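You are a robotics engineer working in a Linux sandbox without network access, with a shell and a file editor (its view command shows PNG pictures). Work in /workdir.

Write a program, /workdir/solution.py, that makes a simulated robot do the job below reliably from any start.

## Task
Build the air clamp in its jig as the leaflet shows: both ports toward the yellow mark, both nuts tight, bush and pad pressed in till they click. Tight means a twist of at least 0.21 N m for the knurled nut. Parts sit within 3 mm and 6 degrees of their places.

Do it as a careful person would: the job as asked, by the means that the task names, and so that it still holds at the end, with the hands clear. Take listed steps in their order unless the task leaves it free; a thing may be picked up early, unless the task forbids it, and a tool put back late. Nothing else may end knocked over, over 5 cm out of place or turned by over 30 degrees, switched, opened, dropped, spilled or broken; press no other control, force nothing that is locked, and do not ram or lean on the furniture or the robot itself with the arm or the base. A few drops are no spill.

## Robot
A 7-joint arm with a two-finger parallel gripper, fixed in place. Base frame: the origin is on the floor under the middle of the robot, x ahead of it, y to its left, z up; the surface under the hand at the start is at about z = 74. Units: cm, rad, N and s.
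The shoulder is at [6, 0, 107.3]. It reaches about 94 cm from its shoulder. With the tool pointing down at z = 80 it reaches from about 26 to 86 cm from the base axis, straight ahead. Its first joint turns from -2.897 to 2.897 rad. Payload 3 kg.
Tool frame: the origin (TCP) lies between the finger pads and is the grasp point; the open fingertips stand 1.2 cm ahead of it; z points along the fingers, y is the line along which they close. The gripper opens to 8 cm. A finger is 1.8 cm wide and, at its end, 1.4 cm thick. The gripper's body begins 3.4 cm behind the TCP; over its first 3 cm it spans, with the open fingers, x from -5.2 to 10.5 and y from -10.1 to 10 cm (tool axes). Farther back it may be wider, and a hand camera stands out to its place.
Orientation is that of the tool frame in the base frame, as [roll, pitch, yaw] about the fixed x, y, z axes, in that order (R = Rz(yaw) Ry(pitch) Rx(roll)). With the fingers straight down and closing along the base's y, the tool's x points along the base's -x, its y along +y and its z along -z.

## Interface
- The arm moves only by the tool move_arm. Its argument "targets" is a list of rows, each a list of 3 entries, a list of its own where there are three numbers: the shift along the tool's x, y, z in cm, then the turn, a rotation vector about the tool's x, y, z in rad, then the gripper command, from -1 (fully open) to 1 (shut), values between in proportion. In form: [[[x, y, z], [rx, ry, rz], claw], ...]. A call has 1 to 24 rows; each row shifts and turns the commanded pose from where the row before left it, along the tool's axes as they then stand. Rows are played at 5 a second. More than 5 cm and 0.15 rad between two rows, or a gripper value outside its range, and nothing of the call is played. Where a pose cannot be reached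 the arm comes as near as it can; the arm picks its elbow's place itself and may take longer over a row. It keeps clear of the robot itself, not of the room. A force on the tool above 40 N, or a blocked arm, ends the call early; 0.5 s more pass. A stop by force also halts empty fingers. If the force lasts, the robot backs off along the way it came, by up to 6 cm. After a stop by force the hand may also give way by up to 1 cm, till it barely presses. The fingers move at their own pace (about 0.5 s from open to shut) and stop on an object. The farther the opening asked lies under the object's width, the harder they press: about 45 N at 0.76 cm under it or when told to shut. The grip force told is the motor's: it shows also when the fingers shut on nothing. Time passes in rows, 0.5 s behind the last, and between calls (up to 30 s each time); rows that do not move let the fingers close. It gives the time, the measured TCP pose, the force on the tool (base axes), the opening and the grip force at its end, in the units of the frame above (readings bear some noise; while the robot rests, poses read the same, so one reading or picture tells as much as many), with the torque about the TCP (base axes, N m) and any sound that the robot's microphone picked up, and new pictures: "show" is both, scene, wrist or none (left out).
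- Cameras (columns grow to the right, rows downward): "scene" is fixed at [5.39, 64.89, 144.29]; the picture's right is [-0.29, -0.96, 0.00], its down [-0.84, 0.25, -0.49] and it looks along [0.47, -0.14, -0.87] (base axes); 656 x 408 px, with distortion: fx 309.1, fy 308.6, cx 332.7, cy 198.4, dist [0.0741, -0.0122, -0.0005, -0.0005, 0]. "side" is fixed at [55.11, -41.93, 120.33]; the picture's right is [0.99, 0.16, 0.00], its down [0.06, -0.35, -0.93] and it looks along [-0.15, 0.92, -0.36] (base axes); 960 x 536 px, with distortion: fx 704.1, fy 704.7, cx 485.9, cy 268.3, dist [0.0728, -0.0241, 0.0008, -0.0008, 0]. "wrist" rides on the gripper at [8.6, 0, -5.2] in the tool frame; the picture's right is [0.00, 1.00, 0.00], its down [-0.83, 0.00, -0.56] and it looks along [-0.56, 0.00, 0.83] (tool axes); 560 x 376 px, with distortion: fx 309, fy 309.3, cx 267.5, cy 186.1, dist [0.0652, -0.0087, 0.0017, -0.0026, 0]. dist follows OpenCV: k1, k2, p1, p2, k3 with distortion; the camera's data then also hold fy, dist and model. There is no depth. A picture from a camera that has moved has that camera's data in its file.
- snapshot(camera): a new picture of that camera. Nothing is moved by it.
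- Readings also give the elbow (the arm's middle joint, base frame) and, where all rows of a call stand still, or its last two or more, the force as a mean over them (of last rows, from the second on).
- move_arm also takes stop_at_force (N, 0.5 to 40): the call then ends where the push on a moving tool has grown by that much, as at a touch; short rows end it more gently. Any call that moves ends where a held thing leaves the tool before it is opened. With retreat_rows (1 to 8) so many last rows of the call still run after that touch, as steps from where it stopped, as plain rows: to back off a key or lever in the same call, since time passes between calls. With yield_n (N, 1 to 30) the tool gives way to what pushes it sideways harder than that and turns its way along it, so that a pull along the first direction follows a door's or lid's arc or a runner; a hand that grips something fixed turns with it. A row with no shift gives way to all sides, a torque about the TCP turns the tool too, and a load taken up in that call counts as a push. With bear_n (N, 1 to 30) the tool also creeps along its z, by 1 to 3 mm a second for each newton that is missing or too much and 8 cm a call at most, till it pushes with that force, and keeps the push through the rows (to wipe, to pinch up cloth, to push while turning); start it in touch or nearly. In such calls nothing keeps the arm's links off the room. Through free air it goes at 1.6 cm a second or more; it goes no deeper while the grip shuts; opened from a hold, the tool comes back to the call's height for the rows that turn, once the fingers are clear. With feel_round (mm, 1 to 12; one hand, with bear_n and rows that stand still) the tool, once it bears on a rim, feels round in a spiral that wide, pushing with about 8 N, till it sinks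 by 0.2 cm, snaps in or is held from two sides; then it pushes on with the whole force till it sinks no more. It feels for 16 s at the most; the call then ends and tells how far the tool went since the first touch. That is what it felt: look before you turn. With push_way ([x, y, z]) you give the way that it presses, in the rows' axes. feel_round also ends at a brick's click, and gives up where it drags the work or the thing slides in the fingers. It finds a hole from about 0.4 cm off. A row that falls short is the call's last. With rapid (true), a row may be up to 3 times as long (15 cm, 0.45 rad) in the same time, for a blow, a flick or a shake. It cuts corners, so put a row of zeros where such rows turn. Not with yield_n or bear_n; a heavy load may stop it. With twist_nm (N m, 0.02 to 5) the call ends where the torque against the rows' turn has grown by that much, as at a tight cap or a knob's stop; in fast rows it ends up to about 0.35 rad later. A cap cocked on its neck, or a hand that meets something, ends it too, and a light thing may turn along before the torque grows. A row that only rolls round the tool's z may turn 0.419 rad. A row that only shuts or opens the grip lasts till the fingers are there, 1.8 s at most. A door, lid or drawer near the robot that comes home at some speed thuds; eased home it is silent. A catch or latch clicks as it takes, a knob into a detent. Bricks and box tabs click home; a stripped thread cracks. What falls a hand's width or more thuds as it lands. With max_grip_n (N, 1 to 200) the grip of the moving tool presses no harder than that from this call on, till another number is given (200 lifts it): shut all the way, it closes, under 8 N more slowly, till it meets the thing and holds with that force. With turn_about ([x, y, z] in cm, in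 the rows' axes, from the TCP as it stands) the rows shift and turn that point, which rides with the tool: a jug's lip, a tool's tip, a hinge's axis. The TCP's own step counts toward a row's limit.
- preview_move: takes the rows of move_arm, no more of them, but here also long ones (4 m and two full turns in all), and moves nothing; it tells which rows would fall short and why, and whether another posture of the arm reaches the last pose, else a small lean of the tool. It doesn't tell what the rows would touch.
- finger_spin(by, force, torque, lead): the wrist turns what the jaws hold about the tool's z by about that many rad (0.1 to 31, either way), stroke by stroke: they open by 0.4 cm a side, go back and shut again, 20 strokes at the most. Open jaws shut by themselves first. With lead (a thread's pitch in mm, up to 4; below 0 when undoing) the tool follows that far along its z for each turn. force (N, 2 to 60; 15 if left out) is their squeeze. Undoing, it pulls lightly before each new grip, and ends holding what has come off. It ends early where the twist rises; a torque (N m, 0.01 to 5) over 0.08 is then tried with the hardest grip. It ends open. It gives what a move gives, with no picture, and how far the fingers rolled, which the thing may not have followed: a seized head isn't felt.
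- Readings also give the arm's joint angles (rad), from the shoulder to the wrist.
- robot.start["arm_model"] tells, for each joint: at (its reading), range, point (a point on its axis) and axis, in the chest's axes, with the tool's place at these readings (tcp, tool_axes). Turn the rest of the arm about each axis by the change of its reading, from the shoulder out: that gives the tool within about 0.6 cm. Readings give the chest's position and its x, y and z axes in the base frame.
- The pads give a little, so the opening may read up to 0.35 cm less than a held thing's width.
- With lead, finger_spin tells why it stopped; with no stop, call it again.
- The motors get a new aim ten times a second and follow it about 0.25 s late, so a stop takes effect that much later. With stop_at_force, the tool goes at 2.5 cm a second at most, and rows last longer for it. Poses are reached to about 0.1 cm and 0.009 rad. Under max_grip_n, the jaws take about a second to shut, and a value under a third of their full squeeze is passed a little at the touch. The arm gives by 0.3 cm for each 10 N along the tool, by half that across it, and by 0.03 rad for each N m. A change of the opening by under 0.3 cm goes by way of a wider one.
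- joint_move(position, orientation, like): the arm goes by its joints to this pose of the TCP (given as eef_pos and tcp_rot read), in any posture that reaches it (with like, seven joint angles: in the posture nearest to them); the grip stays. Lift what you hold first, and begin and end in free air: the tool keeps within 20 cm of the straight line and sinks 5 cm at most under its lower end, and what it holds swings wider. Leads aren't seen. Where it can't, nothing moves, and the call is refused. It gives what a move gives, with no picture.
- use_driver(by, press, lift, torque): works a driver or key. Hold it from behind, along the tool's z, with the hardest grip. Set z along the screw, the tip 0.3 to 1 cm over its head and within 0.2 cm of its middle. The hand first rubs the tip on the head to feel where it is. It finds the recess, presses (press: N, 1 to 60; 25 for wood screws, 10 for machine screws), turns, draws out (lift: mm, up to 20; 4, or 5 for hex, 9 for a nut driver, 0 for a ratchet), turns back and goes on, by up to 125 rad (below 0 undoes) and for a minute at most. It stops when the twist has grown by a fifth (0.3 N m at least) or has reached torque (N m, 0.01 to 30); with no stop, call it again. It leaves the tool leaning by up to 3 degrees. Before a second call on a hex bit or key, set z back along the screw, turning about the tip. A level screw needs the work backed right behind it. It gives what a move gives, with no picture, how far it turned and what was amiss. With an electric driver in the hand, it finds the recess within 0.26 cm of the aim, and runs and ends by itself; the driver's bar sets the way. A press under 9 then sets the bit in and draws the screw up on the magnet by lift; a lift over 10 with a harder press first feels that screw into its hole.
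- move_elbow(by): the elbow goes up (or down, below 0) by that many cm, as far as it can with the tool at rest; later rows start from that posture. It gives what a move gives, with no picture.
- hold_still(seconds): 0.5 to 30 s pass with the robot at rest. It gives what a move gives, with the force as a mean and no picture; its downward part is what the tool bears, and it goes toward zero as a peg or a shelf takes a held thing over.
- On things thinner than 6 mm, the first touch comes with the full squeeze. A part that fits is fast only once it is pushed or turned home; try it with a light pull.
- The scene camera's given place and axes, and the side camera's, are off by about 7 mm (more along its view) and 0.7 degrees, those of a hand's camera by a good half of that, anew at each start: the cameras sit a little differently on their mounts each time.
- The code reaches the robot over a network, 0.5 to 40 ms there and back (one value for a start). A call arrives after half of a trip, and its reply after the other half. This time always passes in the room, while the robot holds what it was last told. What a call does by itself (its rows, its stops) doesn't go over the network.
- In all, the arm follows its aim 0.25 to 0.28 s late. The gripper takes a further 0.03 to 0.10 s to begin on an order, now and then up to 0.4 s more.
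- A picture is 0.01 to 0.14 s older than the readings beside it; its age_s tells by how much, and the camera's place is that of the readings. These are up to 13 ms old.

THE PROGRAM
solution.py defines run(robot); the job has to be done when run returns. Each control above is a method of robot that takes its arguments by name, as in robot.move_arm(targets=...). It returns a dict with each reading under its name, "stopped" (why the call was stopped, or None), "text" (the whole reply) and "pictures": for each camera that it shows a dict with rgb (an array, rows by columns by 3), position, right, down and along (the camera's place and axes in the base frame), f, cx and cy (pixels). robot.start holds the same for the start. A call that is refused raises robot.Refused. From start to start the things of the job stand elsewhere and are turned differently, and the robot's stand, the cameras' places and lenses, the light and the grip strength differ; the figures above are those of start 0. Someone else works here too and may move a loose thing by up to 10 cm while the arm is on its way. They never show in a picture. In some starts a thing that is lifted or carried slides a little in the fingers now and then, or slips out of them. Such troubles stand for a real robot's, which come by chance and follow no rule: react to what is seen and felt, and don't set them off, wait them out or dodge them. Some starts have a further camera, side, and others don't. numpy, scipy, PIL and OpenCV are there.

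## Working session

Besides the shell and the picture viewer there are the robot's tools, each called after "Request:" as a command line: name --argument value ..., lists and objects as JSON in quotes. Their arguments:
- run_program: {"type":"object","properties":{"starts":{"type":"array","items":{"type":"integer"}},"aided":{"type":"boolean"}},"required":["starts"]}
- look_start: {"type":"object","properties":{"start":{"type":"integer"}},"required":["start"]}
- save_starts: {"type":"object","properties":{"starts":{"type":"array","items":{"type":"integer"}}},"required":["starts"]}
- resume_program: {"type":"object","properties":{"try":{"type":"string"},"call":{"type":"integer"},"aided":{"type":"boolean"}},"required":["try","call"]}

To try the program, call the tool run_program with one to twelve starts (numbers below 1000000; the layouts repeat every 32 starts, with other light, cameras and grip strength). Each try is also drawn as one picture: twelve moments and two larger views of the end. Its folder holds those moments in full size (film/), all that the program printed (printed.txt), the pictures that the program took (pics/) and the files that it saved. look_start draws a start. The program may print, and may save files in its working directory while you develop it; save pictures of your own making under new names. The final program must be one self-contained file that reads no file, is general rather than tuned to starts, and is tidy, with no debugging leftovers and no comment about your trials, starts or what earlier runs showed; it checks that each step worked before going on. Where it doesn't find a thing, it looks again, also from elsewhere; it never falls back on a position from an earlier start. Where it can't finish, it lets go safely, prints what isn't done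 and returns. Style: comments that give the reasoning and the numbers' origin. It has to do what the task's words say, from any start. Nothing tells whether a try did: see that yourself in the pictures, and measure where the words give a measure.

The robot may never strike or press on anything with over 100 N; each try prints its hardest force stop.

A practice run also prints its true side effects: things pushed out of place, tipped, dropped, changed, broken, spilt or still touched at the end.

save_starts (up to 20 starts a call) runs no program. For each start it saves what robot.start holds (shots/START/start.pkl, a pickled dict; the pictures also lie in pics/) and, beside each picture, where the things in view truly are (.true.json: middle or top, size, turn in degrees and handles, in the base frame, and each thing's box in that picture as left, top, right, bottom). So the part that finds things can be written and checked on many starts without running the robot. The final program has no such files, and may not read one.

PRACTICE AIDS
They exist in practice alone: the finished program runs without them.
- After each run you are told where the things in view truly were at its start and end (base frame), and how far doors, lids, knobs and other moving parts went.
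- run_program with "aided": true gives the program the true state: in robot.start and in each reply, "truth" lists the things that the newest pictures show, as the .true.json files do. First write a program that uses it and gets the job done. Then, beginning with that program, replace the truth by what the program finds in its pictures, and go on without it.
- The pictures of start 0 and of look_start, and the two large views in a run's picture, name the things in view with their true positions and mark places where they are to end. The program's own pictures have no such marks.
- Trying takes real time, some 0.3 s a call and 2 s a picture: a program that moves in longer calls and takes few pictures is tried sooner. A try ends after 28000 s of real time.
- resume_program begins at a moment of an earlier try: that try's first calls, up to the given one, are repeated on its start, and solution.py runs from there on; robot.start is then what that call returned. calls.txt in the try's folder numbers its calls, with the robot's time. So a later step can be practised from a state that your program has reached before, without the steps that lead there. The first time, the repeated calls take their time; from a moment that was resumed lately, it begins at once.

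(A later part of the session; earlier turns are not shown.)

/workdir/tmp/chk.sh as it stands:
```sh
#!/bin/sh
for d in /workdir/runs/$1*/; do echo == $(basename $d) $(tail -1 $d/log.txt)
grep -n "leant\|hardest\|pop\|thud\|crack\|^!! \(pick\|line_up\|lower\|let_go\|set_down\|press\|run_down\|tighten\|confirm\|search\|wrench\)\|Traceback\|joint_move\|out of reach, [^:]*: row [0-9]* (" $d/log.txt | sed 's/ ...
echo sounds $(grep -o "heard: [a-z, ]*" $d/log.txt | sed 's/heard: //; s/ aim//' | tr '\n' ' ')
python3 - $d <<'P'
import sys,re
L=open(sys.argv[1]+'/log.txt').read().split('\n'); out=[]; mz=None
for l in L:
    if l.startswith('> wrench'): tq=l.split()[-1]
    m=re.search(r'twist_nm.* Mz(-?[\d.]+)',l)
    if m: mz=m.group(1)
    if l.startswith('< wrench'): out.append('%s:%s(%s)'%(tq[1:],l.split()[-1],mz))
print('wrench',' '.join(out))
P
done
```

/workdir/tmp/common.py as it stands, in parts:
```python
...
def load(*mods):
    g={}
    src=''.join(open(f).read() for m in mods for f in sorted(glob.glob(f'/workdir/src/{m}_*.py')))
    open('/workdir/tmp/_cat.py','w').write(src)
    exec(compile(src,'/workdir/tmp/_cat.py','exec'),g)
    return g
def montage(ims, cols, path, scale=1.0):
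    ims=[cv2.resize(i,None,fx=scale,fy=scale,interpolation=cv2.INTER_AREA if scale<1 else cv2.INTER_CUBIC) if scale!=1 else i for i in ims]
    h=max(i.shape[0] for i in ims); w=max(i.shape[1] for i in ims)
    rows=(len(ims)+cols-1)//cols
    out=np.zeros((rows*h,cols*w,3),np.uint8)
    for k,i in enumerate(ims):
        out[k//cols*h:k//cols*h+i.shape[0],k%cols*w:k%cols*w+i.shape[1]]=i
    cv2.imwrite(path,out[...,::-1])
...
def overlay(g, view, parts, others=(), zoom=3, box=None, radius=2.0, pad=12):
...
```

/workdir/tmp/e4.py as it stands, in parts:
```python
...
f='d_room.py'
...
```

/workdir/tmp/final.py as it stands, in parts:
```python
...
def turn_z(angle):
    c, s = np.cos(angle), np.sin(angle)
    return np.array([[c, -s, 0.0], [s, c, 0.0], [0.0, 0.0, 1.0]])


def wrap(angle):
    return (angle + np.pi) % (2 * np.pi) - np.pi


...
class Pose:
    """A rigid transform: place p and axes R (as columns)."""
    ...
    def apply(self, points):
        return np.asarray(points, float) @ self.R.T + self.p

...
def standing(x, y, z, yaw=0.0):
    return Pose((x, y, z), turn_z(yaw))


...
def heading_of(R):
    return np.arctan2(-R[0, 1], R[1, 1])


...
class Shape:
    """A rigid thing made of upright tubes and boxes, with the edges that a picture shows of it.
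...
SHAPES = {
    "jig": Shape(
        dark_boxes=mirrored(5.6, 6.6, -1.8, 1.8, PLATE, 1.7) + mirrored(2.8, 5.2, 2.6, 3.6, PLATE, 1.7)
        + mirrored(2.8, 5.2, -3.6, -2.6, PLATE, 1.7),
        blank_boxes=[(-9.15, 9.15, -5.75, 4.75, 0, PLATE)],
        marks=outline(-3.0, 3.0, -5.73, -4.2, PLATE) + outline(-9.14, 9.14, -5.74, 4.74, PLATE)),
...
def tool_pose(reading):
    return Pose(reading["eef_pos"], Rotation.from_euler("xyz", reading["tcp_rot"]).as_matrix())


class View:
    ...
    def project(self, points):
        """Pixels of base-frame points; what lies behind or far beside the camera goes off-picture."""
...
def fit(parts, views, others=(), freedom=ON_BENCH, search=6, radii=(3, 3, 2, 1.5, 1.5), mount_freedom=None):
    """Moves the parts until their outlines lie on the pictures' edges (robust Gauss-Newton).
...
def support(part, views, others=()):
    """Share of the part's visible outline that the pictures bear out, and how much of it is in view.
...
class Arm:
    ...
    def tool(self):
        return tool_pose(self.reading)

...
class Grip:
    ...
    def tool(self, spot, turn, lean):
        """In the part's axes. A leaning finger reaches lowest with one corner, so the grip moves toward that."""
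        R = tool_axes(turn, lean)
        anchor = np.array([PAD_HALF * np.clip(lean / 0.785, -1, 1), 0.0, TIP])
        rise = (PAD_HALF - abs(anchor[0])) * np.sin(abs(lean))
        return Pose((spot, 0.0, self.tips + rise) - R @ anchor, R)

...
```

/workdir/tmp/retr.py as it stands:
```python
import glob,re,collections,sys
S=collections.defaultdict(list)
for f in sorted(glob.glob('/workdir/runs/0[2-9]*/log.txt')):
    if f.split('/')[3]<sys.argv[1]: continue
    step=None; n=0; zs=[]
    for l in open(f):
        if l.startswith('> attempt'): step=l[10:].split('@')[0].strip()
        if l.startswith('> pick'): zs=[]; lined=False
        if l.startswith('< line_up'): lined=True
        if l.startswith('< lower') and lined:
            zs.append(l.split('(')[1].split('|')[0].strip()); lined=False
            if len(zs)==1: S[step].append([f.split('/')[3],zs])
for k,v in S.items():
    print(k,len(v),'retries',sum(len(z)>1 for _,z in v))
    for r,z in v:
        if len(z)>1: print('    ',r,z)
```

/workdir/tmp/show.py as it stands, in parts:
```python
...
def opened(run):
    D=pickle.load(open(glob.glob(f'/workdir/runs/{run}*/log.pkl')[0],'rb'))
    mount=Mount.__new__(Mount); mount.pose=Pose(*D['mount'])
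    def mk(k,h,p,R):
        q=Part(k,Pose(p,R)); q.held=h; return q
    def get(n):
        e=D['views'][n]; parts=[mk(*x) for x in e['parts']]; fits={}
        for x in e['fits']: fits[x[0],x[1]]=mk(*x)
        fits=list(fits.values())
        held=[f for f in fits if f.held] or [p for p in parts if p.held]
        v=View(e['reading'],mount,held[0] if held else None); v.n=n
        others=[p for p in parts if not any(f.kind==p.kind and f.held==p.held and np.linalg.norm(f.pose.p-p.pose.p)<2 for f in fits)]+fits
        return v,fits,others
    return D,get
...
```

```bash
cd /workdir; tmp/chk.sh 038; python3 tmp/retr.py 038 | cut -c1-200
```

```text
== 038_start104 cpu 124 calls 571 views 124
107: #50 t175 joint_move 0 -> -0.44 -10.78 108.96 h1.55 Mz-0.01 op 3.39 
112:!! pick the barrel is not where it was
277: #134 t381 move_arm 21 {'stop_at_force': 6.0, 'show': 'wrist'} -> -12.82 -16.86 75.35 op 3.99 stops so far: 1, the hardest at 40 N | stopped in ro
278: #135 t382 move_arm 3 {'show': 'wrist'} -> -12.82 -16.86 75.35 op 3.99 stops so far: 1, the hardest at 40 N 
280: #136 t383 move_arm 3 -> -12.94 -16.84 75.46 op 3.99 stops so far: 1, the hardest at 40 N 
281: #137 t384 move_arm 3 -> -12.96 -16.86 75.35 op 3.99 stops so far: 1, the hardest at 40 N 
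282: #138 t385 move_arm 3 -> -12.98 -16.67 75.36 op 3.99 stops so far: 1, the hardest at 40 N 
283: #139 t386 move_arm 3 -> -13.03 -16.76 75.36 op 3.99 stops so far: 1, the hardest at 40 N 
284: #140 t388 move_arm 3 -> -13.02 -16.76 75.36 op 2.91 stops so far: 1, the hardest at 40 N 
285: #141 t390 move_arm 7 {'show': 'wrist'} -> -13.08 -16.83 78.39 op 2.91 stops so far: 1, the hardest at 40 N 
290: #142 t392 move_arm 8 -> -13.00 -16.91 95.28 op 2.91 stops so far: 1, the hardest at 40 N 
291: #143 t394 move_arm 8 -> -0.11 -0.07 95.30 op 2.91 stops so far: 1, the hardest at 40 N 
sounds snap snap
wrench .15:inf(0.00) .15:inf(0.03) .15:inf(-0.01) .15:inf(0.01) .15:inf(0.00) .15:inf(-0.02) .15:inf(0.07) .15:inf(0.04) .15:0.01(-0.13) .15:0.53(-0.04) .30:0.62(-0.04) .30:0.7(-0.04) .30:0.09(0.03) .30:0.22(0.08) .30:0.09(0.00) .30:0.2(-0.09) .22:0.07(-0.06) .22:0.21(0.00)
== 038_start105 cpu 105 calls 562 views 129
186: #86 t245 joint_move 0 -> 0.87 -15.84 108.96 h1.63 Mz0.01 op 3.42 
sounds snap snap
wrench .15:inf(-0.04) .15:inf(-0.01) .15:inf(-0.02) .15:inf(0.00) .15:inf(0.01) .15:inf(0.01) .15:0.34(-0.03) .15:1.0(-0.09) .30:0.28(-0.09) .30:0.81(-0.04) .30:0.3(-0.07) .30:0.3(-0.11) .30:0.29(-0.06) .30:0.31(-0.12) .22:0.05(-0.16) .22:0.3(-0.14)
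== 038_start106 cpu 88 calls 517 views 115
109: #53 t160 joint_move 0 -> 0.69 -10.87 108.96 h1.63 Mz-0.01 op 3.42 
sounds snap snap
wrench .15:inf(0.01) .15:inf(0.04) .15:inf(0.01) .15:inf(-0.05) .15:inf(-0.01) .15:inf(0.00) .15:0.28(-0.06) .15:inf(0.10) .15:0.02(-0.08) .15:0.25(-0.13) .30:0.33(0.01) .30:0.79(-0.02) .30:0.34(0.00) .30:0.28(-0.04) .30:0.33(0.11) .30:0.3(-0.03) .22:0.31(0.02) .22:0.28(-0.06)
== 038_start107 cpu 101 calls 479 views 114
sounds snap snap
wrench .15:inf(-0.06) .15:inf(-0.02) .15:inf(-0.01) .15:inf(0.00) .15:inf(0.00) .15:inf(0.03) .15:0.33(-0.02) .15:0.85(-0.16) .30:0.35(-0.09) .30:0.88(-0.10) .30:0.35(-0.10) .30:0.37(-0.12) .30:0.37(-0.15) .30:0.39(-0.05) .22:0.01(-0.04) .22:0.02(-0.10)
== 038_start108 cpu 158 calls 530 views 133
177: #81 t266 joint_move 0 -> -1.58 -15.99 109.08 h1.48 Mz0.01 op 3.37 
182:!! pick the barrel is not where it was
sounds snap snap
wrench .15:inf(0.04) .15:inf(-0.02) .15:inf(0.01) .15:inf(0.01) .15:inf(-0.03) .15:inf(-0.04) .15:inf(0.03) .15:inf(0.04) .15:0.62(0.06) .15:0.82(-0.04) .30:0.04(-0.10) .30:0.5(0.03) .30:0.07(-0.05) .30:0.07(-0.03)
== 038_start109 cpu 115 calls 526 views 127
100: #45 t151 joint_move 0 -> 0.62 -10.88 109.03 h1.63 Mz-0.03 op 3.43 
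107:!! pick the barrel is not where it was
sounds snap snap
wrench .15:inf(0.02) .15:inf(0.04) .15:inf(0.01) .15:inf(0.05) .15:inf(-0.02) .15:inf(0.01) .15:inf(0.04) .15:inf(0.03) .15:0.02(-0.06) .15:1.09(-0.10) .30:0.01(-0.03) .30:0.53(-0.02) .30:0.01(0.09) .30:0.04(-0.08)
== 038_start110 cpu 575 calls 812 views 195
143: #64 t200 joint_move 0 -> -0.25 -10.75 109.06 h1.55 Mz0.01 op 3.39 
491:!! pick the nut slipped out
526: #233 t654 move_arm 14 {'bear_n': 3.0, 'push_way': [0.5646424733950353, 0.0, 0.8253356149096782]} -> 0.84 -7.17 77.02 h1.48 Mz0.00 op 0.03 out of 
532: #237 t666 joint_move 0 -> 0.68 -10.75 109.03 h1.53 Mz0.03 op 0.03 
561: #256 t755 move_arm 12 {'stop_at_force': 4.0} -> 0.05 -6.86 81.47 op 0.02 out of reach, approached as far as the arm can: row 5 (row 5: joint 2, 5
562: #257 t757 move_arm 24 {'stop_at_force': 3.0} -> 0.04 -6.78 80.62 op 0.02 out of reach, approached as far as the arm can: row 8 (row 8: joint 2, 5
563: #258 t759 move_arm 14 {'bear_n': 3.0, 'push_way': [-0.8414709848078965, 0.0, 0.5403023058681398]} -> 1.50 -8.08 79.84 h-1.47 Mz-0.04 op 0.02 out 
569: #262 t771 joint_move 0 -> 1.28 -10.80 109.02 h1.52 Mz-0.01 op 0.02 
701: #354 t1184 joint_move 0 -> -0.62 -10.78 109.01 h1.56 Mz0.01 op 0.01 
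736: #378 t1285 joint_move 0 -> -0.23 -10.80 108.95 h1.55 Mz0.02 op 0.02 
802: #424 t1484 joint_move 0 -> -0.56 -10.76 109.02 h1.56 Mz0.01 op 0.00 
sounds snap snap
wrench .15:inf(-0.02) .15:inf(-0.03) .15:inf(0.01) .15:inf(0.01) .15:0.54(0.02) .15:inf(0.08) .15:0.02(0.01) .15:inf(0.09) .15:0.0(-0.03) .15:0.44(-0.02) .30:0.47(-0.06) .30:inf(0.25) .30:0.52(-0.08) .30:0.34(-0.18) .30:0.45(-0.01) .30:0.38(-0.15) .22:0.01(-0.01) .22:0.01(-0.04)
== 038_start111 cpu 101 calls 485 views 124
122: #58 t174 joint_move 0 -> -1.38 -15.99 109.04 h1.47 Mz0.02 op 3.38 
345:!! pick the bush is not where it was
sounds snap snap
wrench .15:inf(0.00) .15:inf(0.03) .15:inf(0.01) .15:0.83(-0.04) .15:1.07(-0.08) .15:0.05(-0.13) .30:0.71(-0.18) .30:0.07(-0.08) .30:0.2(-0.04) .30:0.06(-0.16)
== 038_start112 cpu 109 calls 519 views 115
111: #54 t178 joint_move 0 -> -1.19 -10.99 108.96 h1.47 Mz0.01 op 3.42 
sounds snap snap
wrench .15:inf(-0.03) .15:inf(-0.04) .15:inf(0.05) .15:inf(0.03) .15:inf(0.04) .15:inf(0.01) .15:inf(0.02) .15:0.05(-0.04) .15:0.93(-0.07) .15:0.01(-0.11) .30:0.53(0.02) .30:0.01(0.08) .30:0.03(0.07) .30:0.02(-0.15)
== 038_start113 cpu 106 calls 504 views 113
76: #38 t140 joint_move 0 -> 21.45 -9.03 109.06 h1.21 Mz0.05 op 2.87 
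sounds snap snap
wrench .15:0.79(0.03) .15:inf(0.02) .15:0.19(-0.04) .15:inf(0.07) .15:0.02(-0.16) .15:0.78(-0.02) .30:0.19(0.01) .30:1.07(-0.13) .30:0.2(-0.13) .30:0.22(-0.13) .30:0.18(0.01) .30:0.24(-0.14) .22:0.19(-0.07) .22:0.25(-0.14)
== 038_start114 cpu 98 calls 496 views 114
73: #36 t135 joint_move 0 -> 19.28 -16.20 108.99 h0.92 Mz0.00 op 2.80 
sounds snap snap
wrench .15:inf(-0.03) .15:inf(0.03) .15:inf(0.04) .15:inf(-0.02) .15:inf(0.03) .15:inf(0.03) .15:inf(0.14) .15:0.22(-0.10) .15:0.12(-0.09) .15:0.04(-0.04) .30:0.38(-0.19) .30:0.21(-0.13) .30:0.04(-0.06) .30:0.08(-0.08)
== 038_start115 cpu 96 calls 525 views 115
105: #47 t168 joint_move 0 -> -0.80 -7.98 109.00 h1.48 Mz-0.01 op 3.38 
sounds snap snap
wrench .15:inf(-0.01) .15:inf(0.02) .15:inf(0.02) .15:inf(0.00) .15:inf(-0.04) .15:inf(0.01) .15:inf(0.04) .15:inf(0.05) .15:0.94(-0.06) .15:inf(0.11) .15:0.09(-0.13) .15:0.4(-0.06) .30:0.13(-0.10) .30:0.44(-0.18) .30:0.14(-0.11) .30:0.21(-0.12) .30:0.13(-0.15) .30:0.23(-0.14) .22:0.1(-0.15) .22:0.02(-0.14)
rear block 12 retries 0
first ring 12 retries 2
     038_start105 ['0.02 0.01 77.84', '0.12 -0.04 77.85', '0.09 -0.03 77.84', '0.12 -0.02 78.28', '0.08 -0.06 77.80']
     038_start111 ['-0.14 0.00 78.05', '-0.02 -0.11 77.60']
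barrel 12 retries 0
piston 12 retries 0
spacer 12 retries 0
second ring 12 retries 0
front block 12 retries 0
bush 12 retries 1
     038_start114 ['0.20 -0.08 86.99', '-0.01 -0.08 85.61']
first washer 12 retries 1
     038_start114 ['-4.32 -0.06 88.19', '-4.42 -0.01 87.45']
second washer 12 retries 0
first nut 12 retries 0
second nut 12 retries 0
pad 12 retries 4
     038_start104 ['-0.12 0.01 90.75', '-0.06 0.09 90.75', '-0.01 -0.07 89.98']
     038_start106 ['-0.11 0.02 90.71', '-0.08 -0.02 89.99']
     038_start108 ['-0.06 0.14 90.82', '-0.08 0.08 90.75', '-0.04 0.04 89.98']
     038_start109 ['-0.14 0.09 90.89', '-0.06 0.10 90.87', '-0.03 0.05 90.78', '-0.13 0.24 90.97', '-0.12 0.07 90.85', '-0.02 0.09 90.81', '-0.23 0.20 91.00', '0.05 0.00 90.02']
```

```bash
cd /workdir; sed -n '266,290p' runs/038_start104/log.txt | cut -c1-420; echo; sed -n '/> attempt pad/,/> press_home/p' runs/038_start109/log.txt | grep -v "move_arm 3 " | cut -c1-190
```

```text
   #129 t366 move_arm 5  -> -1.03 1.50 96.34  F[0. 0. 0.]  op 8.00  aim[-0.01  0.13 -0.24]
   #130 t368 move_arm 4 {'show': 'wrist'} -> -1.03 1.51 96.35  F[-0. -0.  0.]  op 8.00  aim[-0.01  0.12 -0.25]
      fit v53/2 spacer (-0.07 0.01 80.00 | yaw 0.0 tilt 0.0 0.0) d[ 0.01 -0.01  0.  ] sup 0.80/0.42 
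> attempt second ring @130
> make_room ring 0.25 
< make_room  
> pick ring 
   #131 t371 move_arm 2  -> -1.03 1.51 96.35  F[1. 0. 0.]  op 8.00  aim[-0.    0.04 -0.08]
   #132 t373 move_arm 9  -> -12.96 -16.90 93.89  F[-0.  0.  0.]  op 3.99  aim[-0.04  0.16  0.1 ]
   #133 t376 move_arm 11 {'show': 'wrist'} -> -13.17 -16.62 82.44  F[-0.  0.  0.]  op 3.99  aim[ 0.17 -0.13 -0.  ]
      fit v54/1 ring (-13.00 -16.79 73.99 | yaw 44.9 tilt 0.0 0.0) d[-0.04 -0.02  0.  ] sup 0.94/1.00 
   #134 t381 move_arm 21 {'stop_at_force': 6.0, 'show': 'wrist'} -> -12.82 -16.86 75.35  F[ 0. -0. -0.]  op 3.99 stops so far: 1, the hardest at 40 N | stopped in row 20: the force on the tool passed its limit at 40 N (the readings are from after the stop); the commanded pose is now the measured one 
   #135 t382 move_arm 3 {'show': 'wrist'} -> -12.82 -16.86 75.35  F[ 0.  1. -0.]  op 3.99 stops so far: 1, the hardest at 40 N aim[0. 0. 0.]
      fit v55/2 ring (-12.99 -16.78 73.99 | yaw 45.1 tilt 0.0 0.0) d[ 0.02 -0.    0.  ] sup 0.93/1.00 
   #136 t383 move_arm 3  -> -12.94 -16.84 75.46  F[ 1. -0.  1.]  op 3.99 stops so far: 1, the hardest at 40 N aim[-0.    0.04 -0.08]
   #137 t384 move_arm 3  -> -12.96 -16.86 75.35  F[0. 0. 0.]  op 3.99 stops so far: 1, the hardest at 40 N aim[-0.02  0.1  -0.01]
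   #138 t385 move_arm 3  -> -12.98 -16.67 75.36  F[-1.  0. -1.]  op 3.99 stops so far: 1, the hardest at 40 N aim[-0.03 -0.03  0.02]
   #139 t386 move_arm 3  -> -13.03 -16.76 75.36  F[ 0. -0.  0.]  op 3.99 stops so far: 1, the hardest at 40 N aim[ 0.01 -0.02  0.05]
   #140 t388 move_arm 3  -> -13.02 -16.76 75.36  F[-1.  0.  1.]  op 2.91 stops so far: 1, the hardest at 40 N aim[-0.   -0.01  0.05]
   #141 t390 move_arm 7 {'show': 'wrist'} -> -13.08 -16.83 78.39  F[-0.  1. -0.]  op 2.91 stops so far: 1, the hardest at 40 N aim[0.06 0.05 0.02]
      fit v56/1 ring (-13.12 -16.85 77.02 | yaw 45.0 tilt 1.7 -0.8) d[-0.06  0.03 -0.01] sup 0.88/0.81 hand [-0.22  0.03  1.35]
      fit v56/1 ring (-13.08 -16.86 77.02 | yaw 45.0 tilt 0.1 -0.1) d[-0.02  0.03 -0.  ] sup 0.97/0.81 hand [-0.19  0.03  1.35]
< pick held (-13.08 -16.86 77.02 | yaw 45.0 tilt 0.1 -0.1) 
> line_up 93.99 piston 
   #142 t392 move_arm 8  -> -13.00 -16.91 95.28  F[-1. -0.  0.]  op 2.91 stops so far: 1, the hardest at 40 N aim[-0.02  0.14  0.08]

> attempt pad @473
> make_room pad 0.25 
< make_room  
> pick pad 
   #474 t1040 move_arm 2  -> 4.46 -0.13 94.74  F[-0. -0. -1.]  op 3.98  aim[-0.06  0.04  0.01]
   #475 t1044 move_arm 19  -> -6.59 14.08 94.03  F[ 0. -0. -0.]  op 3.86  aim[ 0.01  0.09 -0.03]
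   #476 t1047 move_arm 11 {'show': 'wrist'} -> -6.63 14.08 82.92  F[ 0.  0. -0.]  op 3.86  aim[ 0.06  0.09 -0.12]
      fit v114/1 pad (-6.56 14.19 74.00 | yaw 45.3 tilt 0.0 0.0) d[0.03 0.01 0.  ] sup 0.88/1.00 
   #477 t1052 move_arm 21 {'stop_at_force': 6.0, 'show': 'wrist'} -> -6.54 14.19 75.77  F[ 0. -1.  0.]  op 3.86  aim[-0.01 -0.    0.03]
      fit v115/2 pad (-6.58 14.20 74.00 | yaw 45.5 tilt 0.0 0.0) d[-0.01  0.02  0.  ] sup 0.98/1.00 
   #479 t1055 move_arm 7 {'show': 'wrist'} -> -6.51 14.20 78.78  F[-0. -0.  0.]  op 2.49  aim[-0.05 -0.01  0.02]
      fit v116/1 pad (-6.53 14.22 77.01 | yaw 45.5 tilt -0.4 0.1) d[-0.01 -0.02  0.  ] sup 0.97/0.70 hand [-0.02 -0.    1.77]
      fit v116/1 pad (-6.53 14.22 77.01 | yaw 45.5 tilt -0.1 0.0) d[-0.01 -0.02  0.  ] sup 0.97/0.70 hand [-0.02  0.    1.77]
< pick held (-6.53 14.22 77.01 | yaw 45.5 tilt -0.1 0.0) 
> line_up 94.00 piston 
   #480 t1057 move_arm 8  -> -6.58 14.06 95.68  F[-0.  0.  0.]  op 2.49  aim[0.02 0.13 0.09]
   #481 t1059 move_arm 6  -> 0.07 0.08 95.72  F[-0.  0.  0.]  op 2.49  aim[-0.13  0.02  0.05]
   #482 t1060 move_arm 4 {'show': 'wrist'} -> 0.07 0.06 95.70  F[-1.  1.  0.]  op 2.49  aim[-0.13  0.03  0.07]
      fit v117/1 pad (0.04 0.08 93.93 | yaw 60.1 tilt -0.3 -0.0) d[-0.   -0.    0.01] sup 0.95/0.70 hand [-0.03 -0.    1.77]
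      fit v117/1 pad (0.05 0.08 93.93 | yaw 60.1 tilt -0.1 0.0) d[-0. -0.  0.] sup 0.97/0.70 hand [-0.02 -0.    1.77]
      fit v117/1 piston (-0.12 0.09 78.40 | yaw 0.0 tilt 0.0 0.0) d[-0.04  0.01  0.  ] sup 0.64/0.20 
< line_up held (0.05 0.08 93.93 | yaw 60.1 tilt -0.1 0.0) 
> line_up 91.30 piston 
   #483 t1063 move_arm 12 {'stop_at_force': 6.0, 'show': 'wrist'} -> -0.04 0.08 93.02  F[0. 0. 0.]  op 2.49  aim[-0.06 -0.01  0.05]
      fit v118/1 pad (-0.05 0.09 91.25 | yaw 60.1 tilt -0.3 0.1) d[ 0.01  0.   -0.  ] sup 0.92/0.70 hand [-0.02  0.    1.77]
      fit v118/1 pad (-0.06 0.10 91.25 | yaw 60.1 tilt -0.2 0.0) d[0. 0. 0.] sup 0.95/0.70 hand [-0.02  0.    1.77]
      fit v118/2 piston (-0.13 0.09 78.40 | yaw 0.0 tilt 0.0 0.0) d[-0.    0.01  0.  ] sup 0.50/0.07 
< line_up held (-0.18 0.07 91.26 | yaw 60.1 tilt -0.2 0.0) 
> lower 89.60 6.00 
   #489 t1071 move_arm 11 {'stop_at_force': 6.0} -> -0.11 0.08 92.66  F[0. 0. 1.]  op 2.49 stopped in row 5: the force on the tool changed by as much as was asked; the commanded pose now lie
< lower held (-0.14 0.09 90.89 | yaw 60.1 tilt -0.2 0.0) True
   #490 t1072 move_arm 5 {'stop_at_force': 15.0} -> -0.11 0.02 93.31  F[ 0. -0. -1.]  op 2.49  aim[-0.04  0.03  0.06]
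> line_up 91.30 piston 
   #491 t1074 move_arm 5 {'stop_at_force': 6.0, 'show': 'wrist'} -> -0.01 0.10 93.05  F[ 0. -1. -0.]  op 2.49  aim[-0.1  -0.02  0.02]
      fit v119/1 pad (-0.02 0.11 91.28 | yaw 60.1 tilt -0.4 0.0) d[ 0.01 -0.   -0.  ] sup 0.89/0.70 hand [-0.02 -0.    1.77]
      fit v119/1 pad (-0.03 0.11 91.28 | yaw 60.1 tilt -0.2 0.1) d[ 0. -0.  0.] sup 0.95/0.70 hand [-0.02  0.    1.77]
      fit v119/3 piston (-0.13 0.09 78.40 | yaw 0.0 tilt 0.0 0.0) d[ 0. -0.  0.] sup 0.70/0.07 
< line_up held (-0.13 0.05 91.26 | yaw 60.1 tilt -0.2 0.1) 
> lower 89.60 7.00 
   #496 t1080 move_arm 11 {'stop_at_force': 7.0} -> -0.04 0.09 92.64  F[0. 0. 1.]  op 2.49 stopped in row 5: the force on the tool changed by as much as was asked; the commanded pose now lie
< lower held (-0.06 0.10 90.87 | yaw 60.1 tilt -0.2 0.1) True
   #497 t1081 move_arm 5 {'stop_at_force': 15.0} -> -0.01 0.00 93.31  F[-0. -0.  0.]  op 2.49  aim[-0.11  0.02  0.06]
> line_up 91.30 piston 
   #498 t1083 move_arm 5 {'stop_at_force': 6.0, 'show': 'wrist'} -> -0.03 0.03 92.99  F[-0. -0.  0.]  op 2.49  aim[-0.03  0.02  0.08]
      fit v120/1 pad (-0.05 0.04 91.22 | yaw 60.1 tilt -0.3 0.1) d[ 0. -0. -0.] sup 0.94/0.70 hand [-0.02  0.    1.77]
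      fit v120/1 pad (-0.05 0.04 91.22 | yaw 60.1 tilt -0.2 0.1) d[0. 0. 0.] sup 0.95/0.70 hand [-0.02  0.    1.77]
      fit v120/4 piston (-0.13 0.10 78.40 | yaw 0.0 tilt 0.0 0.0) d[ 0. -0.  0.] sup 0.40/0.07 
< line_up held (-0.05 0.04 91.22 | yaw 60.1 tilt -0.2 0.1) 
> lower 89.60 8.00 
   #499 t1085 move_arm 11 {'stop_at_force': 8.0} -> -0.01 0.04 92.55  F[-0. -1.  1.]  op 2.49 stopped in row 6: the force on the tool changed by as much as was asked; the commanded pose now 
< lower held (-0.03 0.05 90.78 | yaw 60.1 tilt -0.3 0.2) True
   #500 t1086 move_arm 5 {'stop_at_force': 15.0} -> 0.01 0.04 93.28  F[-0.  0. -2.]  op 2.49  aim[-0.07  0.01  0.09]
> line_up 91.30 piston 
   #501 t1088 move_arm 6 {'stop_at_force': 6.0, 'show': 'wrist'} -> -0.04 0.12 93.03  F[-1. -1.  1.]  op 2.49  aim[-0.07  0.03  0.04]
      fit v121/1 pad (-0.05 0.14 91.26 | yaw 60.1 tilt -0.4 0.0) d[ 0. -0.  0.] sup 0.91/0.70 hand [-0.02 -0.    1.77]
      fit v121/1 pad (-0.06 0.14 91.26 | yaw 60.1 tilt -0.2 0.1) d[ 0. -0.  0.] sup 0.94/0.70 hand [-0.02  0.    1.77]
      fit v121/5 piston (-0.13 0.09 78.40 | yaw 0.0 tilt 0.0 0.0) d[-0. -0.  0.] sup 0.80/0.07 
< line_up held (-0.17 0.21 91.24 | yaw 60.1 tilt -0.2 0.1) 
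> lower 89.60 9.00 
   #503 t1091 move_arm 11 {'stop_at_force': 9.0} -> -0.11 0.23 92.74  F[-0. -1.  2.]  op 2.49 stopped in row 5: the force on the tool changed by as much as was asked; the commanded pose now 
< lower held (-0.13 0.24 90.97 | yaw 60.1 tilt -0.2 0.1) True
   #504 t1092 move_arm 4 {'stop_at_force': 15.0} -> -0.11 0.10 93.35  F[-0. -0.  0.]  op 2.49  aim[-0.06  0.07  0.02]
> line_up 91.30 piston 
   #505 t1094 move_arm 6 {'stop_at_force': 6.0, 'show': 'wrist'} -> -0.06 -0.02 93.11  F[-0. -0. -0.]  op 2.49  aim[-0.09  0.03 -0.04]
      fit v122/1 pad (-0.07 -0.02 91.35 | yaw 60.1 tilt -0.5 0.0) d[ 0.01 -0.   -0.  ] sup 0.94/0.70 hand [-0.01 -0.    1.76]
      fit v122/1 pad (-0.08 -0.01 91.34 | yaw 60.1 tilt -0.3 0.1) d[0. 0. 0.] sup 0.94/0.70 hand [-0.02  0.    1.77]
      fit v122/6 piston (-0.13 0.09 78.40 | yaw 0.0 tilt 0.0 0.0) d[-0.  0.  0.] sup 0.70/0.07 
< line_up held (-0.22 0.06 91.32 | yaw 60.1 tilt -0.3 0.1) 
> lower 89.60 9.00 
   #507 t1097 move_arm 12 {'stop_at_force': 9.0} -> -0.10 0.06 92.62  F[0. 0. 1.]  op 2.49 stopped in row 6: the force on the tool changed by as much as was asked; the commanded pose now lie
< lower held (-0.12 0.07 90.85 | yaw 60.1 tilt -0.3 0.1) True
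   #508 t1098 move_arm 5 {'stop_at_force': 15.0} -> -0.13 -0.00 93.28  F[-1.  0.  1.]  op 2.49  aim[-0.09  0.03  0.09]
> line_up 91.30 piston 
   #509 t1100 move_arm 6 {'stop_at_force': 6.0, 'show': 'wrist'} -> 0.08 0.08 92.99  F[-1.  1. -0.]  op 2.49  aim[-0.08  0.02  0.08]
      fit v123/1 pad (0.07 0.09 91.23 | yaw 60.1 tilt -0.4 0.2) d[ 0.01  0.   -0.  ] sup 0.94/0.70 hand [-0.01  0.    1.76]
      fit v123/1 pad (0.06 0.09 91.22 | yaw 60.1 tilt -0.3 0.1) d[ 0. -0.  0.] sup 0.95/0.70 hand [-0.02  0.    1.77]
      fit v123/7 piston (-0.13 0.09 78.40 | yaw 0.0 tilt 0.0 0.0) d[ 0. -0.  0.] sup 0.60/0.07 
< line_up held (-0.07 0.08 91.21 | yaw 60.1 tilt -0.3 0.1) 
> lower 89.60 9.00 
   #512 t1104 move_arm 11 {'stop_at_force': 9.0} -> 0.01 0.08 92.58  F[-0. -1.  2.]  op 2.49 stopped in row 6: the force on the tool changed by as much as was asked; the commanded pose now l
< lower held (-0.02 0.09 90.81 | yaw 60.1 tilt -0.0 0.0) True
   #513 t1106 move_arm 5 {'stop_at_force': 15.0} -> -0.02 0.11 93.28  F[ 1. -0.  0.]  op 2.49  aim[-0.08 -0.05  0.09]
> line_up 91.30 piston 
   #514 t1108 move_arm 6 {'stop_at_force': 6.0, 'show': 'wrist'} -> -0.14 0.20 93.01  F[-0.  0. -0.]  op 2.49  aim[-0.06 -0.07  0.06]
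      fit v124/1 pad (-0.17 0.22 91.24 | yaw 60.1 tilt -0.1 -0.1) d[-0. -0.  0.] sup 0.94/0.70 hand [-0.02 -0.    1.77]
      fit v124/1 pad (-0.17 0.22 91.24 | yaw 60.1 tilt -0.0 -0.0) d[-0. -0.  0.] sup 0.94/0.70 hand [-0.02  0.    1.77]
      fit v124/8 piston (-0.13 0.09 78.40 | yaw 0.0 tilt 0.0 0.0) d[ 0. -0.  0.] sup 0.64/0.08 
< line_up held (-0.25 0.12 91.26 | yaw 60.1 tilt -0.0 -0.0) 
> lower 89.60 9.00 
   #518 t1113 move_arm 11 {'stop_at_force': 9.0} -> -0.21 0.18 92.77  F[0. 0. 1.]  op 2.49 stopped in row 5: the force on the tool changed by as much as was asked; the commanded pose now lie
< lower held (-0.23 0.20 91.00 | yaw 60.1 tilt -0.0 -0.0) True
   #519 t1114 move_arm 4 {'stop_at_force': 15.0} -> -0.21 0.11 93.29  F[-0. -0. -0.]  op 2.49  aim[-0.12 -0.04  0.08]
> line_up 91.30 piston 
   #520 t1116 move_arm 6 {'stop_at_force': 6.0, 'show': 'wrist'} -> -0.04 0.00 93.07  F[0. 0. 0.]  op 2.49  aim[-0.02 -0.04 -0.  ]
      fit v125/1 pad (-0.07 0.02 91.30 | yaw 60.1 tilt -0.1 -0.1) d[ 0. -0. -0.] sup 0.92/0.70 hand [-0.02 -0.    1.77]
      fit v125/1 pad (-0.07 0.02 91.30 | yaw 60.1 tilt -0.1 -0.0) d[0. 0. 0.] sup 0.92/0.70 hand [-0.02  0.    1.77]
      fit v125/9 piston (-0.13 0.09 78.40 | yaw 0.0 tilt 0.0 0.0) d[0. 0. 0.] sup 0.40/0.07 
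< line_up held (-0.07 0.02 91.30 | yaw 60.1 tilt -0.1 -0.0) 
> lower 89.60 9.00 
   #521 t1119 move_arm 12 {'stop_at_force': 9.0} -> 0.07 -0.01 91.79  F[0. 0. 1.]  op 2.49 heard: snap | stopped in row 12: the force on the tool changed by as much as was asked; the command
< lower held (0.05 0.00 90.02 | yaw 60.1 tilt -0.1 0.1) True
> press_home 0.60 
```

```bash
cd /workdir; grep -h -o "the hardest at [0-9]* N" runs/0[2-3]*/log.txt | sort | uniq -c; grep -l "the hardest at" runs/0[2-3]*/log.txt; cd tmp; cat > t67.py <<'E'
"""where the pad went in, relative to the piston's estimates, along (a) and across (c) the line of sight"""
from show import *
import os,re
num=r'(-?[\d.]+)'
for run in sorted(glob.glob('/workdir/runs/03[678]*')):
    D=pickle.load(open(run+'/log.pkl','rb')); T=open(run+'/log.txt').read()
    out=[]
    for step in ('bush','pad'):
        t=T[T.rindex('> attempt '+step):]; t=t[:t.index('> press_home')]; t=t[t.rindex('> pick '+step):]
        fits=re.findall(r'fit v(\d+)/\d+ piston \('+num+' '+num+r'.*?d\['+' *'+num+' +'+num,t)
        lows=re.findall(r'< lower held \('+num+' '+num,t)
        v=D['views'][int(fits[-1][0])]; tool=tool_pose(v['reading']); h=heading_of(tool.R)-D['jig'][1]
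        est=np.array(fits[-1][1:3],float); went=np.array(lows[-1],float)
        first=np.array(fits[0][1:3],float)-(turn_z(-D['jig'][1])@np.r_[float(fits[0][3]),float(fits[0][4]),0])[:2]
        R=turn_z(-h)[:2,:2]
        out.append('%s tries %d h %4.0f went %s went-est(a,c) %s went-before %s'%(step,len(lows),np.degrees(wrap(h)),went,R@(went-est),R@(went-first)))
    print(os.path.basename(run)[4:],' | '.join(out))
E
python3 t67.py
```

```text
    555 the hardest at 40 N
     12 the hardest at 41 N
runs/024_start49/log.txt
runs/028_start48/log.txt
runs/034_start83/log.txt
runs/038_start104/log.txt
start86 bush tries 1 h  140 went [ 0.01 -0.04] went-est(a,c) [-0.06 -0.05] went-before [ 0.01 -0.13] | pad tries 1 h  140 went [-0.12  0.04] went-est(a,c) [0.02 0.01] went-before [ 0.09 -0.04]
start87 bush tries 1 h  130 went [0.12 0.  ] went-est(a,c) [ 0.01 -0.05] went-before [-0.01 -0.09] | pad tries 1 h  130 went [-0.03  0.02] went-est(a,c) [ 0.09 -0.04] went-before [0.12 0.06]
start88 bush tries 1 h  140 went [-0.03 -0.01] went-est(a,c) [-0.02 -0.01] went-before [ 0.02 -0.03] | pad tries 1 h  140 went [-0.11  0.03] went-est(a,c) [ 0.07 -0.02] went-before [0.08 0.02]
start89 bush tries 1 h  130 went [0.02 0.13] went-est(a,c) [ 0.07 -0.1 ] went-before [ 0.07 -0.1 ] | pad tries 1 h  130 went [0.04 0.05] went-est(a,c) [ 0.02 -0.03] went-before [-0.01 -0.07]
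start90 bush tries 1 h  140 went [-0.08  0.  ] went-est(a,c) [0.07 0.03] went-before [0.03 0.04] | pad tries 1 h  140 went [-0.03  0.05] went-est(a,c) [ 0.08 -0.02] went-before [ 0.06 -0.04]
start91 bush tries 1 h  130 went [-0.02  0.08] went-est(a,c) [ 0.06 -0.07] went-before [0.09 0.03] | pad tries 1 h  130 went [-0.07  0.07] went-est(a,c) [ 0.09 -0.02] went-before [ 0.09 -0.03]
start92 bush tries 1 h  140 went [-0.02 -0.06] went-est(a,c) [0.04 0.03] went-before [0.08 0.01] | pad tries 1 h  140 went [0.02 0.02] went-est(a,c) [ 0.05 -0.03] went-before [ 0.06 -0.05]
start93 bush tries 1 h  140 went [-0.01 -0.04] went-est(a,c) [-0.06  0.01] went-before [-0.02 -0.01] | pad tries 1 h  140 went [-0.04  0.13] went-est(a,c) [ 0.06 -0.03] went-before [ 0.08 -0.1 ]
start100 bush tries 1 h  130 went [-0.08 -0.03] went-est(a,c) [ 0.09 -0.01] went-before [ 0.05 -0.03] | pad tries 1 h  130 went [ 0.07 -0.03] went-est(a,c) [ 0.03 -0.04] went-before [ 0.   -0.13]
start101 bush tries 1 h  130 went [-0.01 -0.11] went-est(a,c) [0.07 0.01] went-before [0.07 0.01] | pad tries 1 h  130 went [0.08 0.02] went-est(a,c) [ 0.08 -0.05] went-before [ 0.11 -0.15]
start102 bush tries 1 h  140 went [0.07 0.09] went-est(a,c) [-0.04 -0.02] went-before [-0.   -0.05] | pad tries 1 h  140 went [-0.08  0.04] went-est(a,c) [0.06 0.02] went-before [0.04 0.1 ]
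start103 bush tries 1 h  130 went [ 0.02 -0.04] went-est(a,c) [ 0.09 -0.01] went-before [ 0.05 -0.  ] | pad tries 1 h  130 went [0.01 0.01] went-est(a,c) [ 0.07 -0.01] went-before [ 0.13 -0.03]
start94 bush tries 1 h  140 went [-0.08 -0.07] went-est(a,c) [-0.01  0.02] went-before [0.04 0.04] | pad tries 1 h  140 went [-0.04 -0.06] went-est(a,c) [-0.01  0.02] went-before [-0.03 -0.02]
start95 bush tries 1 h  130 went [ 0.   -0.05] went-est(a,c) [0.05 0.03] went-before [0.08 0.03] | pad tries 1 h  130 went [ 0.02 -0.08] went-est(a,c) [ 0.04 -0.02] went-before [0.02 0.02]
start96 bush tries 1 h  140 went [-0.01 -0.09] went-est(a,c) [0.1  0.02] went-before [0.1  0.02] | pad tries 7 h  140 went [-0.11 -0.02] went-est(a,c) [0.25 0.04] went-before [0.23 0.02]
start97 bush tries 1 h  130 went [ 0.08 -0.05] went-est(a,c) [ 0.03 -0.05] went-before [ 0.04 -0.05] | pad tries 1 h  130 went [ 0.02 -0.01] went-est(a,c) [ 0.08 -0.04] went-before [ 0.1  -0.02]
start98 bush tries 1 h  130 went [0.   0.06] went-est(a,c) [0.03 0.02] went-before [ 0.   -0.05] | pad tries 1 h  130 went [-0.04  0.02] went-est(a,c) [0.03 0.02] went-before [0.02 0.09]
start99 bush tries 1 h  140 went [-0.07  0.02] went-est(a,c) [-0.02  0.04] went-before [0.04 0.04] | pad tries 1 h  140 went [-0.13  0.03] went-est(a,c) [ 0.06 -0.01] went-before [0.03 0.08]
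start104 bush tries 1 h  140 went [-0.15 -0.01] went-est(a,c) [-0.01  0.02] went-before [0.08 0.06] | pad tries 3 h  140 went [-0.01 -0.07] went-est(a,c) [-0.01  0.03] went-before [-0.15 -0.02]
start105 bush tries 1 h  140 went [-0.02 -0.14] went-est(a,c) [0.04 0.07] went-before [0.02 0.07] | pad tries 1 h  140 went [ 0.05 -0.08] went-est(a,c) [-0.04 -0.02] went-before [ 0.03 -0.02]
start106 bush tries 1 h  140 went [-0.03  0.07] went-est(a,c) [ 0.02 -0.07] went-before [ 0.08 -0.03] | pad tries 2 h  140 went [-0.08 -0.02] went-est(a,c) [0.   0.03] went-before [-0.    0.04]
start107 bush tries 1 h  160 went [-0.    0.03] went-est(a,c) [ 0.09 -0.07] went-before [ 0.05 -0.08] | pad tries 1 h  160 went [-0.04  0.06] went-est(a,c) [ 0.03 -0.03] went-before [ 0.14 -0.09]
start108 bush tries 1 h  130 went [-0.09  0.05] went-est(a,c) [-0.02  0.02] went-before [0.05 0.01] | pad tries 3 h  130 went [-0.04  0.04] went-est(a,c) [-0.01 -0.02] went-before [-0.05 -0.01]
start109 bush tries 1 h  140 went [-0.14  0.08] went-est(a,c) [0.02 0.06] went-before [0.03 0.01] | pad tries 8 h  140 went [0.05 0.  ] went-est(a,c) [-0.2  -0.05] went-before [-0.17 -0.  ]
start110 bush tries 1 h  140 went [-0.03 -0.04] went-est(a,c) [ 0.02 -0.01] went-before [ 0.03 -0.04] | pad tries 1 h  140 went [-0.02 -0.05] went-est(a,c) [-0.01 -0.02] went-before [ 0.01 -0.01]
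start111 bush tries 1 h  130 went [-0.06  0.04] went-est(a,c) [ 0.07 -0.04] went-before [ 0.04 -0.07] | pad tries 1 h  130 went [-0.01  0.02] went-est(a,c) [ 0.07 -0.02] went-before [ 0.02 -0.06]
start112 bush tries 1 h  130 went [-0.16  0.05] went-est(a,c) [ 0.09 -0.02] went-before [ 0.1  -0.04] | pad tries 1 h  130 went [-0.09  0.05] went-est(a,c) [ 0.05 -0.05] went-before [ 0.04 -0.07]
start113 bush tries 1 h  140 went [ 0.07 -0.03] went-est(a,c) [-0.03 -0.05] went-before [-0.01 -0.09] | pad tries 1 h  140 went [-0.02  0.08] went-est(a,c) [ 0.07 -0.07] went-before [ 0.12 -0.08]
start114 bush tries 2 h  130 went [-0.01 -0.08] went-est(a,c) [0.06 0.01] went-before [0.05 0.04] | pad tries 1 h  130 went [ 0.08 -0.06] went-est(a,c) [-0.02 -0.01] went-before [ 0.02 -0.07]
start115 bush tries 1 h  130 went [-0.02  0.03] went-est(a,c) [-0.03 -0.  ] went-before [-0.04  0.01] | pad tries 1 h  130 went [-0.07  0.1 ] went-est(a,c) [ 0.06 -0.01] went-before [ 0.06 -0.  ]
```

```bash
cd /workdir/tmp; cat > t68.py <<'E'
from show import *
ims=[]
for run,ns in (('038_start109',(117,118)),('037_start96',None),('038_start104',None),('038_start110',None)):
    D,get=opened(run)
    if ns is None:
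        k=[n for n,e in enumerate(D['views']) if any(x[0]=='piston' for x in e['fits']) and any(x[0]=='pad' and x[1] for x in e['fits'])]; ns=k[:2]
    for n in ns:
        v,fits,others=get(n); p=[f for f in fits if f.kind=='piston'][0]
        c=v.project(p.pose.apply((0,0,11.5))); r=50
        im=overlay(g,v,[p],others,zoom=4,box=tuple(np.r_[c-r,c+r].astype(int))); cv2.putText(im,run[-3:]+' '+str(n),(4,18),0,0.6,(255,255,0),2); ims.append(im)
montage(ims,4,'o.png')
E
python3 t68.py
```

```text
(no output)
```

View /workdir/tmp/o.png

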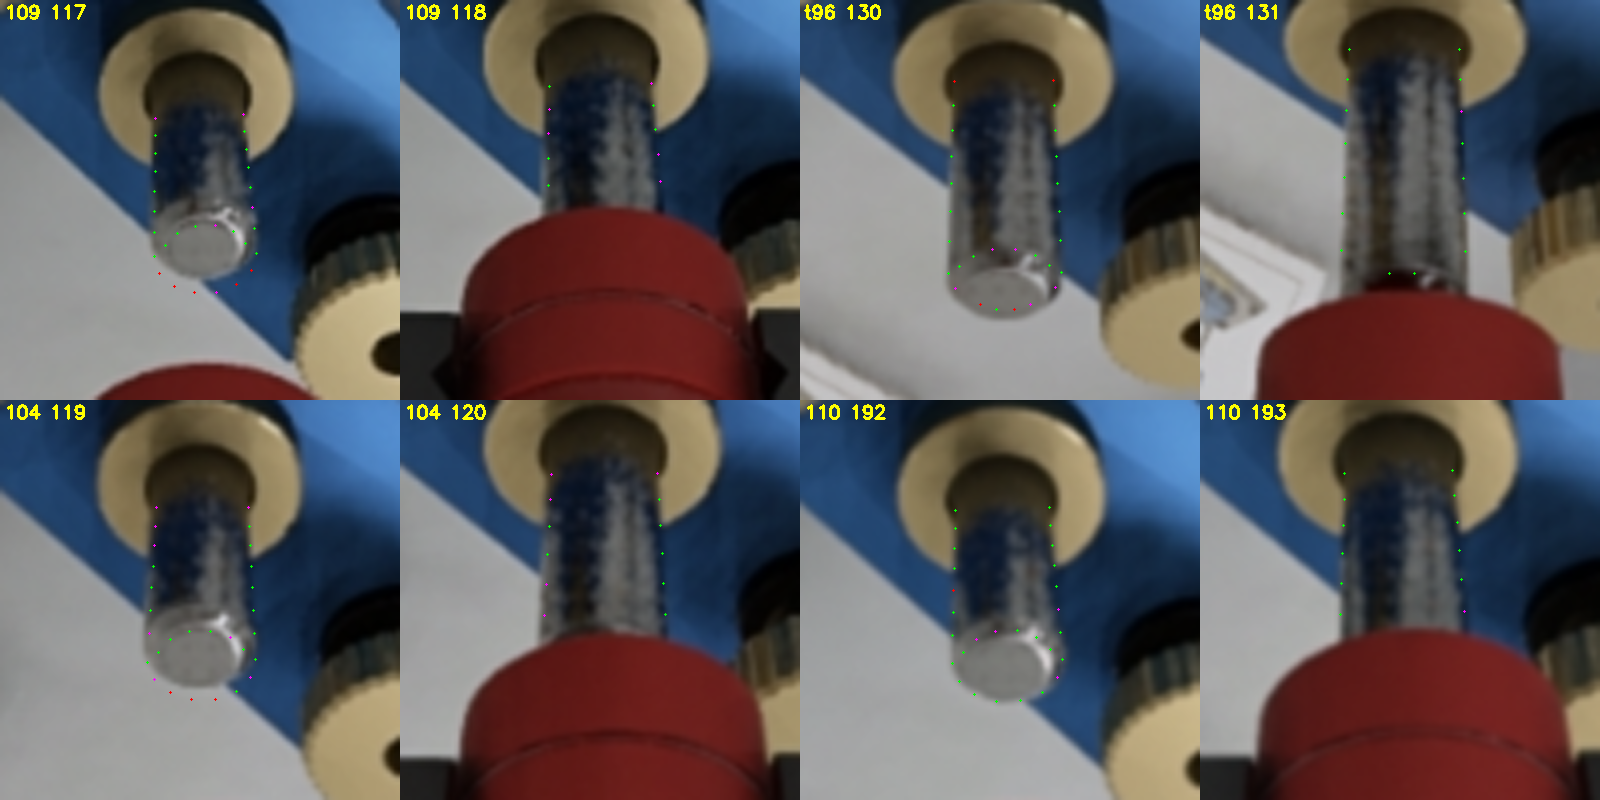

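```bash
cd /workdir/tmp; cat > t69.py <<'E'
"""where the pad / bush went in, relative to several estimates of the rod"""
from show import *
import os,re
num=r'(-?[\d.]+)'
def piston(rt,zs,r=0.58):
    s=Shape(tubes=[(0, 0, 0, 1.95, 0, 1.55, 0.08), (0, 0, 0, r, 1.55, zs, 0.0)],bores=[(0,0,12.6,rt)]); return s
ALT={'old':SHAPES['piston'],'two.42':piston(0.42,12.44),'two.45':piston(0.45,12.45,0.6),
 'flat':Shape(tubes=[(0, 0, 0, 1.95, 0, 1.55, 0.08), (0, 0, 0, 0.58, 1.55, 12.6, 0.16)],bores=[(0,0,12.6,0.42)])}
import collections; S=collections.defaultdict(list)
for run in sorted(glob.glob('/workdir/runs/03[678]*')):
    D,get=opened(os.path.basename(run)); T=open(run+'/log.txt').read()
    for step in ('bush','pad'):
        t=T[T.rindex('> attempt '+step):]; t=t[:t.index('> press_home')]; t=t[t.rindex('> pick '+step):]
        ns=[int(n) for n in re.findall(r'fit v(\d+)/\d+ piston',t)][:2]
        went=np.array(re.findall(r'< lower held \('+num+' '+num,t)[-1],float)
        went=standing(*D['jig'][0],D['jig'][1]).apply(np.r_[went,0])
        vs=[get(n)[0] for n in ns]; others=get(ns[0])[2]
        before=[Pose(p,R) for k,h,p,R in D['views'][ns[0]]['parts'] if k=='piston'][0]
        R=turn_z(-heading_of(vs[0].tool.R))
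        p=[o for o in others if o.kind=='piston'][0]
        for name,shape in ALT.items():
            p.shape=shape; p.pose=before
            for k in (1,2): fit([p],vs[:k],others,(0.1,0.1,0,0,0,0.01),search=0,radii=(3,2,1.5))
            S[step,name].append(np.r_[(R@(went-p.pose.p))[:2],support(p,vs,others)[0]])
        p.shape=ALT['old']
        if step=='pad':
          for kind in ('bush','front block'):
            b=[o for o in others if o.kind==kind][0]
            S[step,kind+' before'].append(np.r_[(R@(went-b.pose.p))[:2],0])
            for k in (1,2): fit([b],vs[:k],others,(0.1,0.1,0,0,0,0.01),search=0,radii=(3,2,1.5))
            S[step,kind].append(np.r_[(R@(went-b.pose.p))[:2],support(b,vs,others)[0]])
np.set_printoptions(precision=3)
for k,v in S.items():
    v=np.array(v); print(k,'mean',v.mean(0),'sd',v.std(0),'min',v.min(0),'max',v.max(0))
E
python3 t69.py
```

```text
('bush', 'old') mean [ 0.027 -0.009  0.802] sd [0.047 0.041 0.086] min [-0.059 -0.104  0.556] max [0.106 0.07  0.961]
('bush', 'two.42') mean [ 0.026 -0.008  0.797] sd [0.042 0.042 0.075] min [-0.079 -0.103  0.529] max [0.095 0.07  0.952]
('bush', 'two.45') mean [ 0.042 -0.004  0.836] sd [0.041 0.042 0.059] min [-0.03  -0.1    0.676] max [0.123 0.078 0.928]
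('bush', 'flat') mean [ 0.002 -0.01   0.801] sd [0.045 0.042 0.079] min [-0.101 -0.101  0.544] max [0.091 0.07  0.938]
('pad', 'old') mean [ 0.033 -0.015  0.785] sd [0.073 0.026 0.095] min [-0.198 -0.066  0.575] max [0.234 0.053 0.974]
('pad', 'two.42') mean [ 0.046 -0.014  0.758] sd [0.039 0.028 0.073] min [-0.035 -0.067  0.6  ] max [0.127 0.055 0.865]
('pad', 'two.45') mean [ 0.074 -0.017  0.81 ] sd [0.045 0.027 0.073] min [-0.024 -0.069  0.667] max [0.164 0.056 0.929]
('pad', 'flat') mean [ 0.03  -0.014  0.78 ] sd [0.038 0.026 0.07 ] min [-0.038 -0.065  0.623] max [0.11  0.055 0.907]
('pad', 'bush before') mean [ 0.063 -0.002  0.   ] sd [0.079 0.064 0.   ] min [-0.129 -0.153  0.   ] max [0.21  0.145 0.   ]
('pad', 'bush') mean [ 0.09  -0.006  0.96 ] sd [0.036 0.027 0.043] min [ 0.017 -0.056  0.793] max [0.174 0.059 1.   ]
('pad', 'front block before') mean [0.028 0.007 0.   ] sd [0.089 0.061 0.   ] min [-0.155 -0.15   0.   ] max [0.244 0.098 0.   ]
('pad', 'front block') mean [0.081 0.001 0.947] sd [0.053 0.031 0.041] min [-0.016 -0.066  0.802] max [0.249 0.093 0.994]
```

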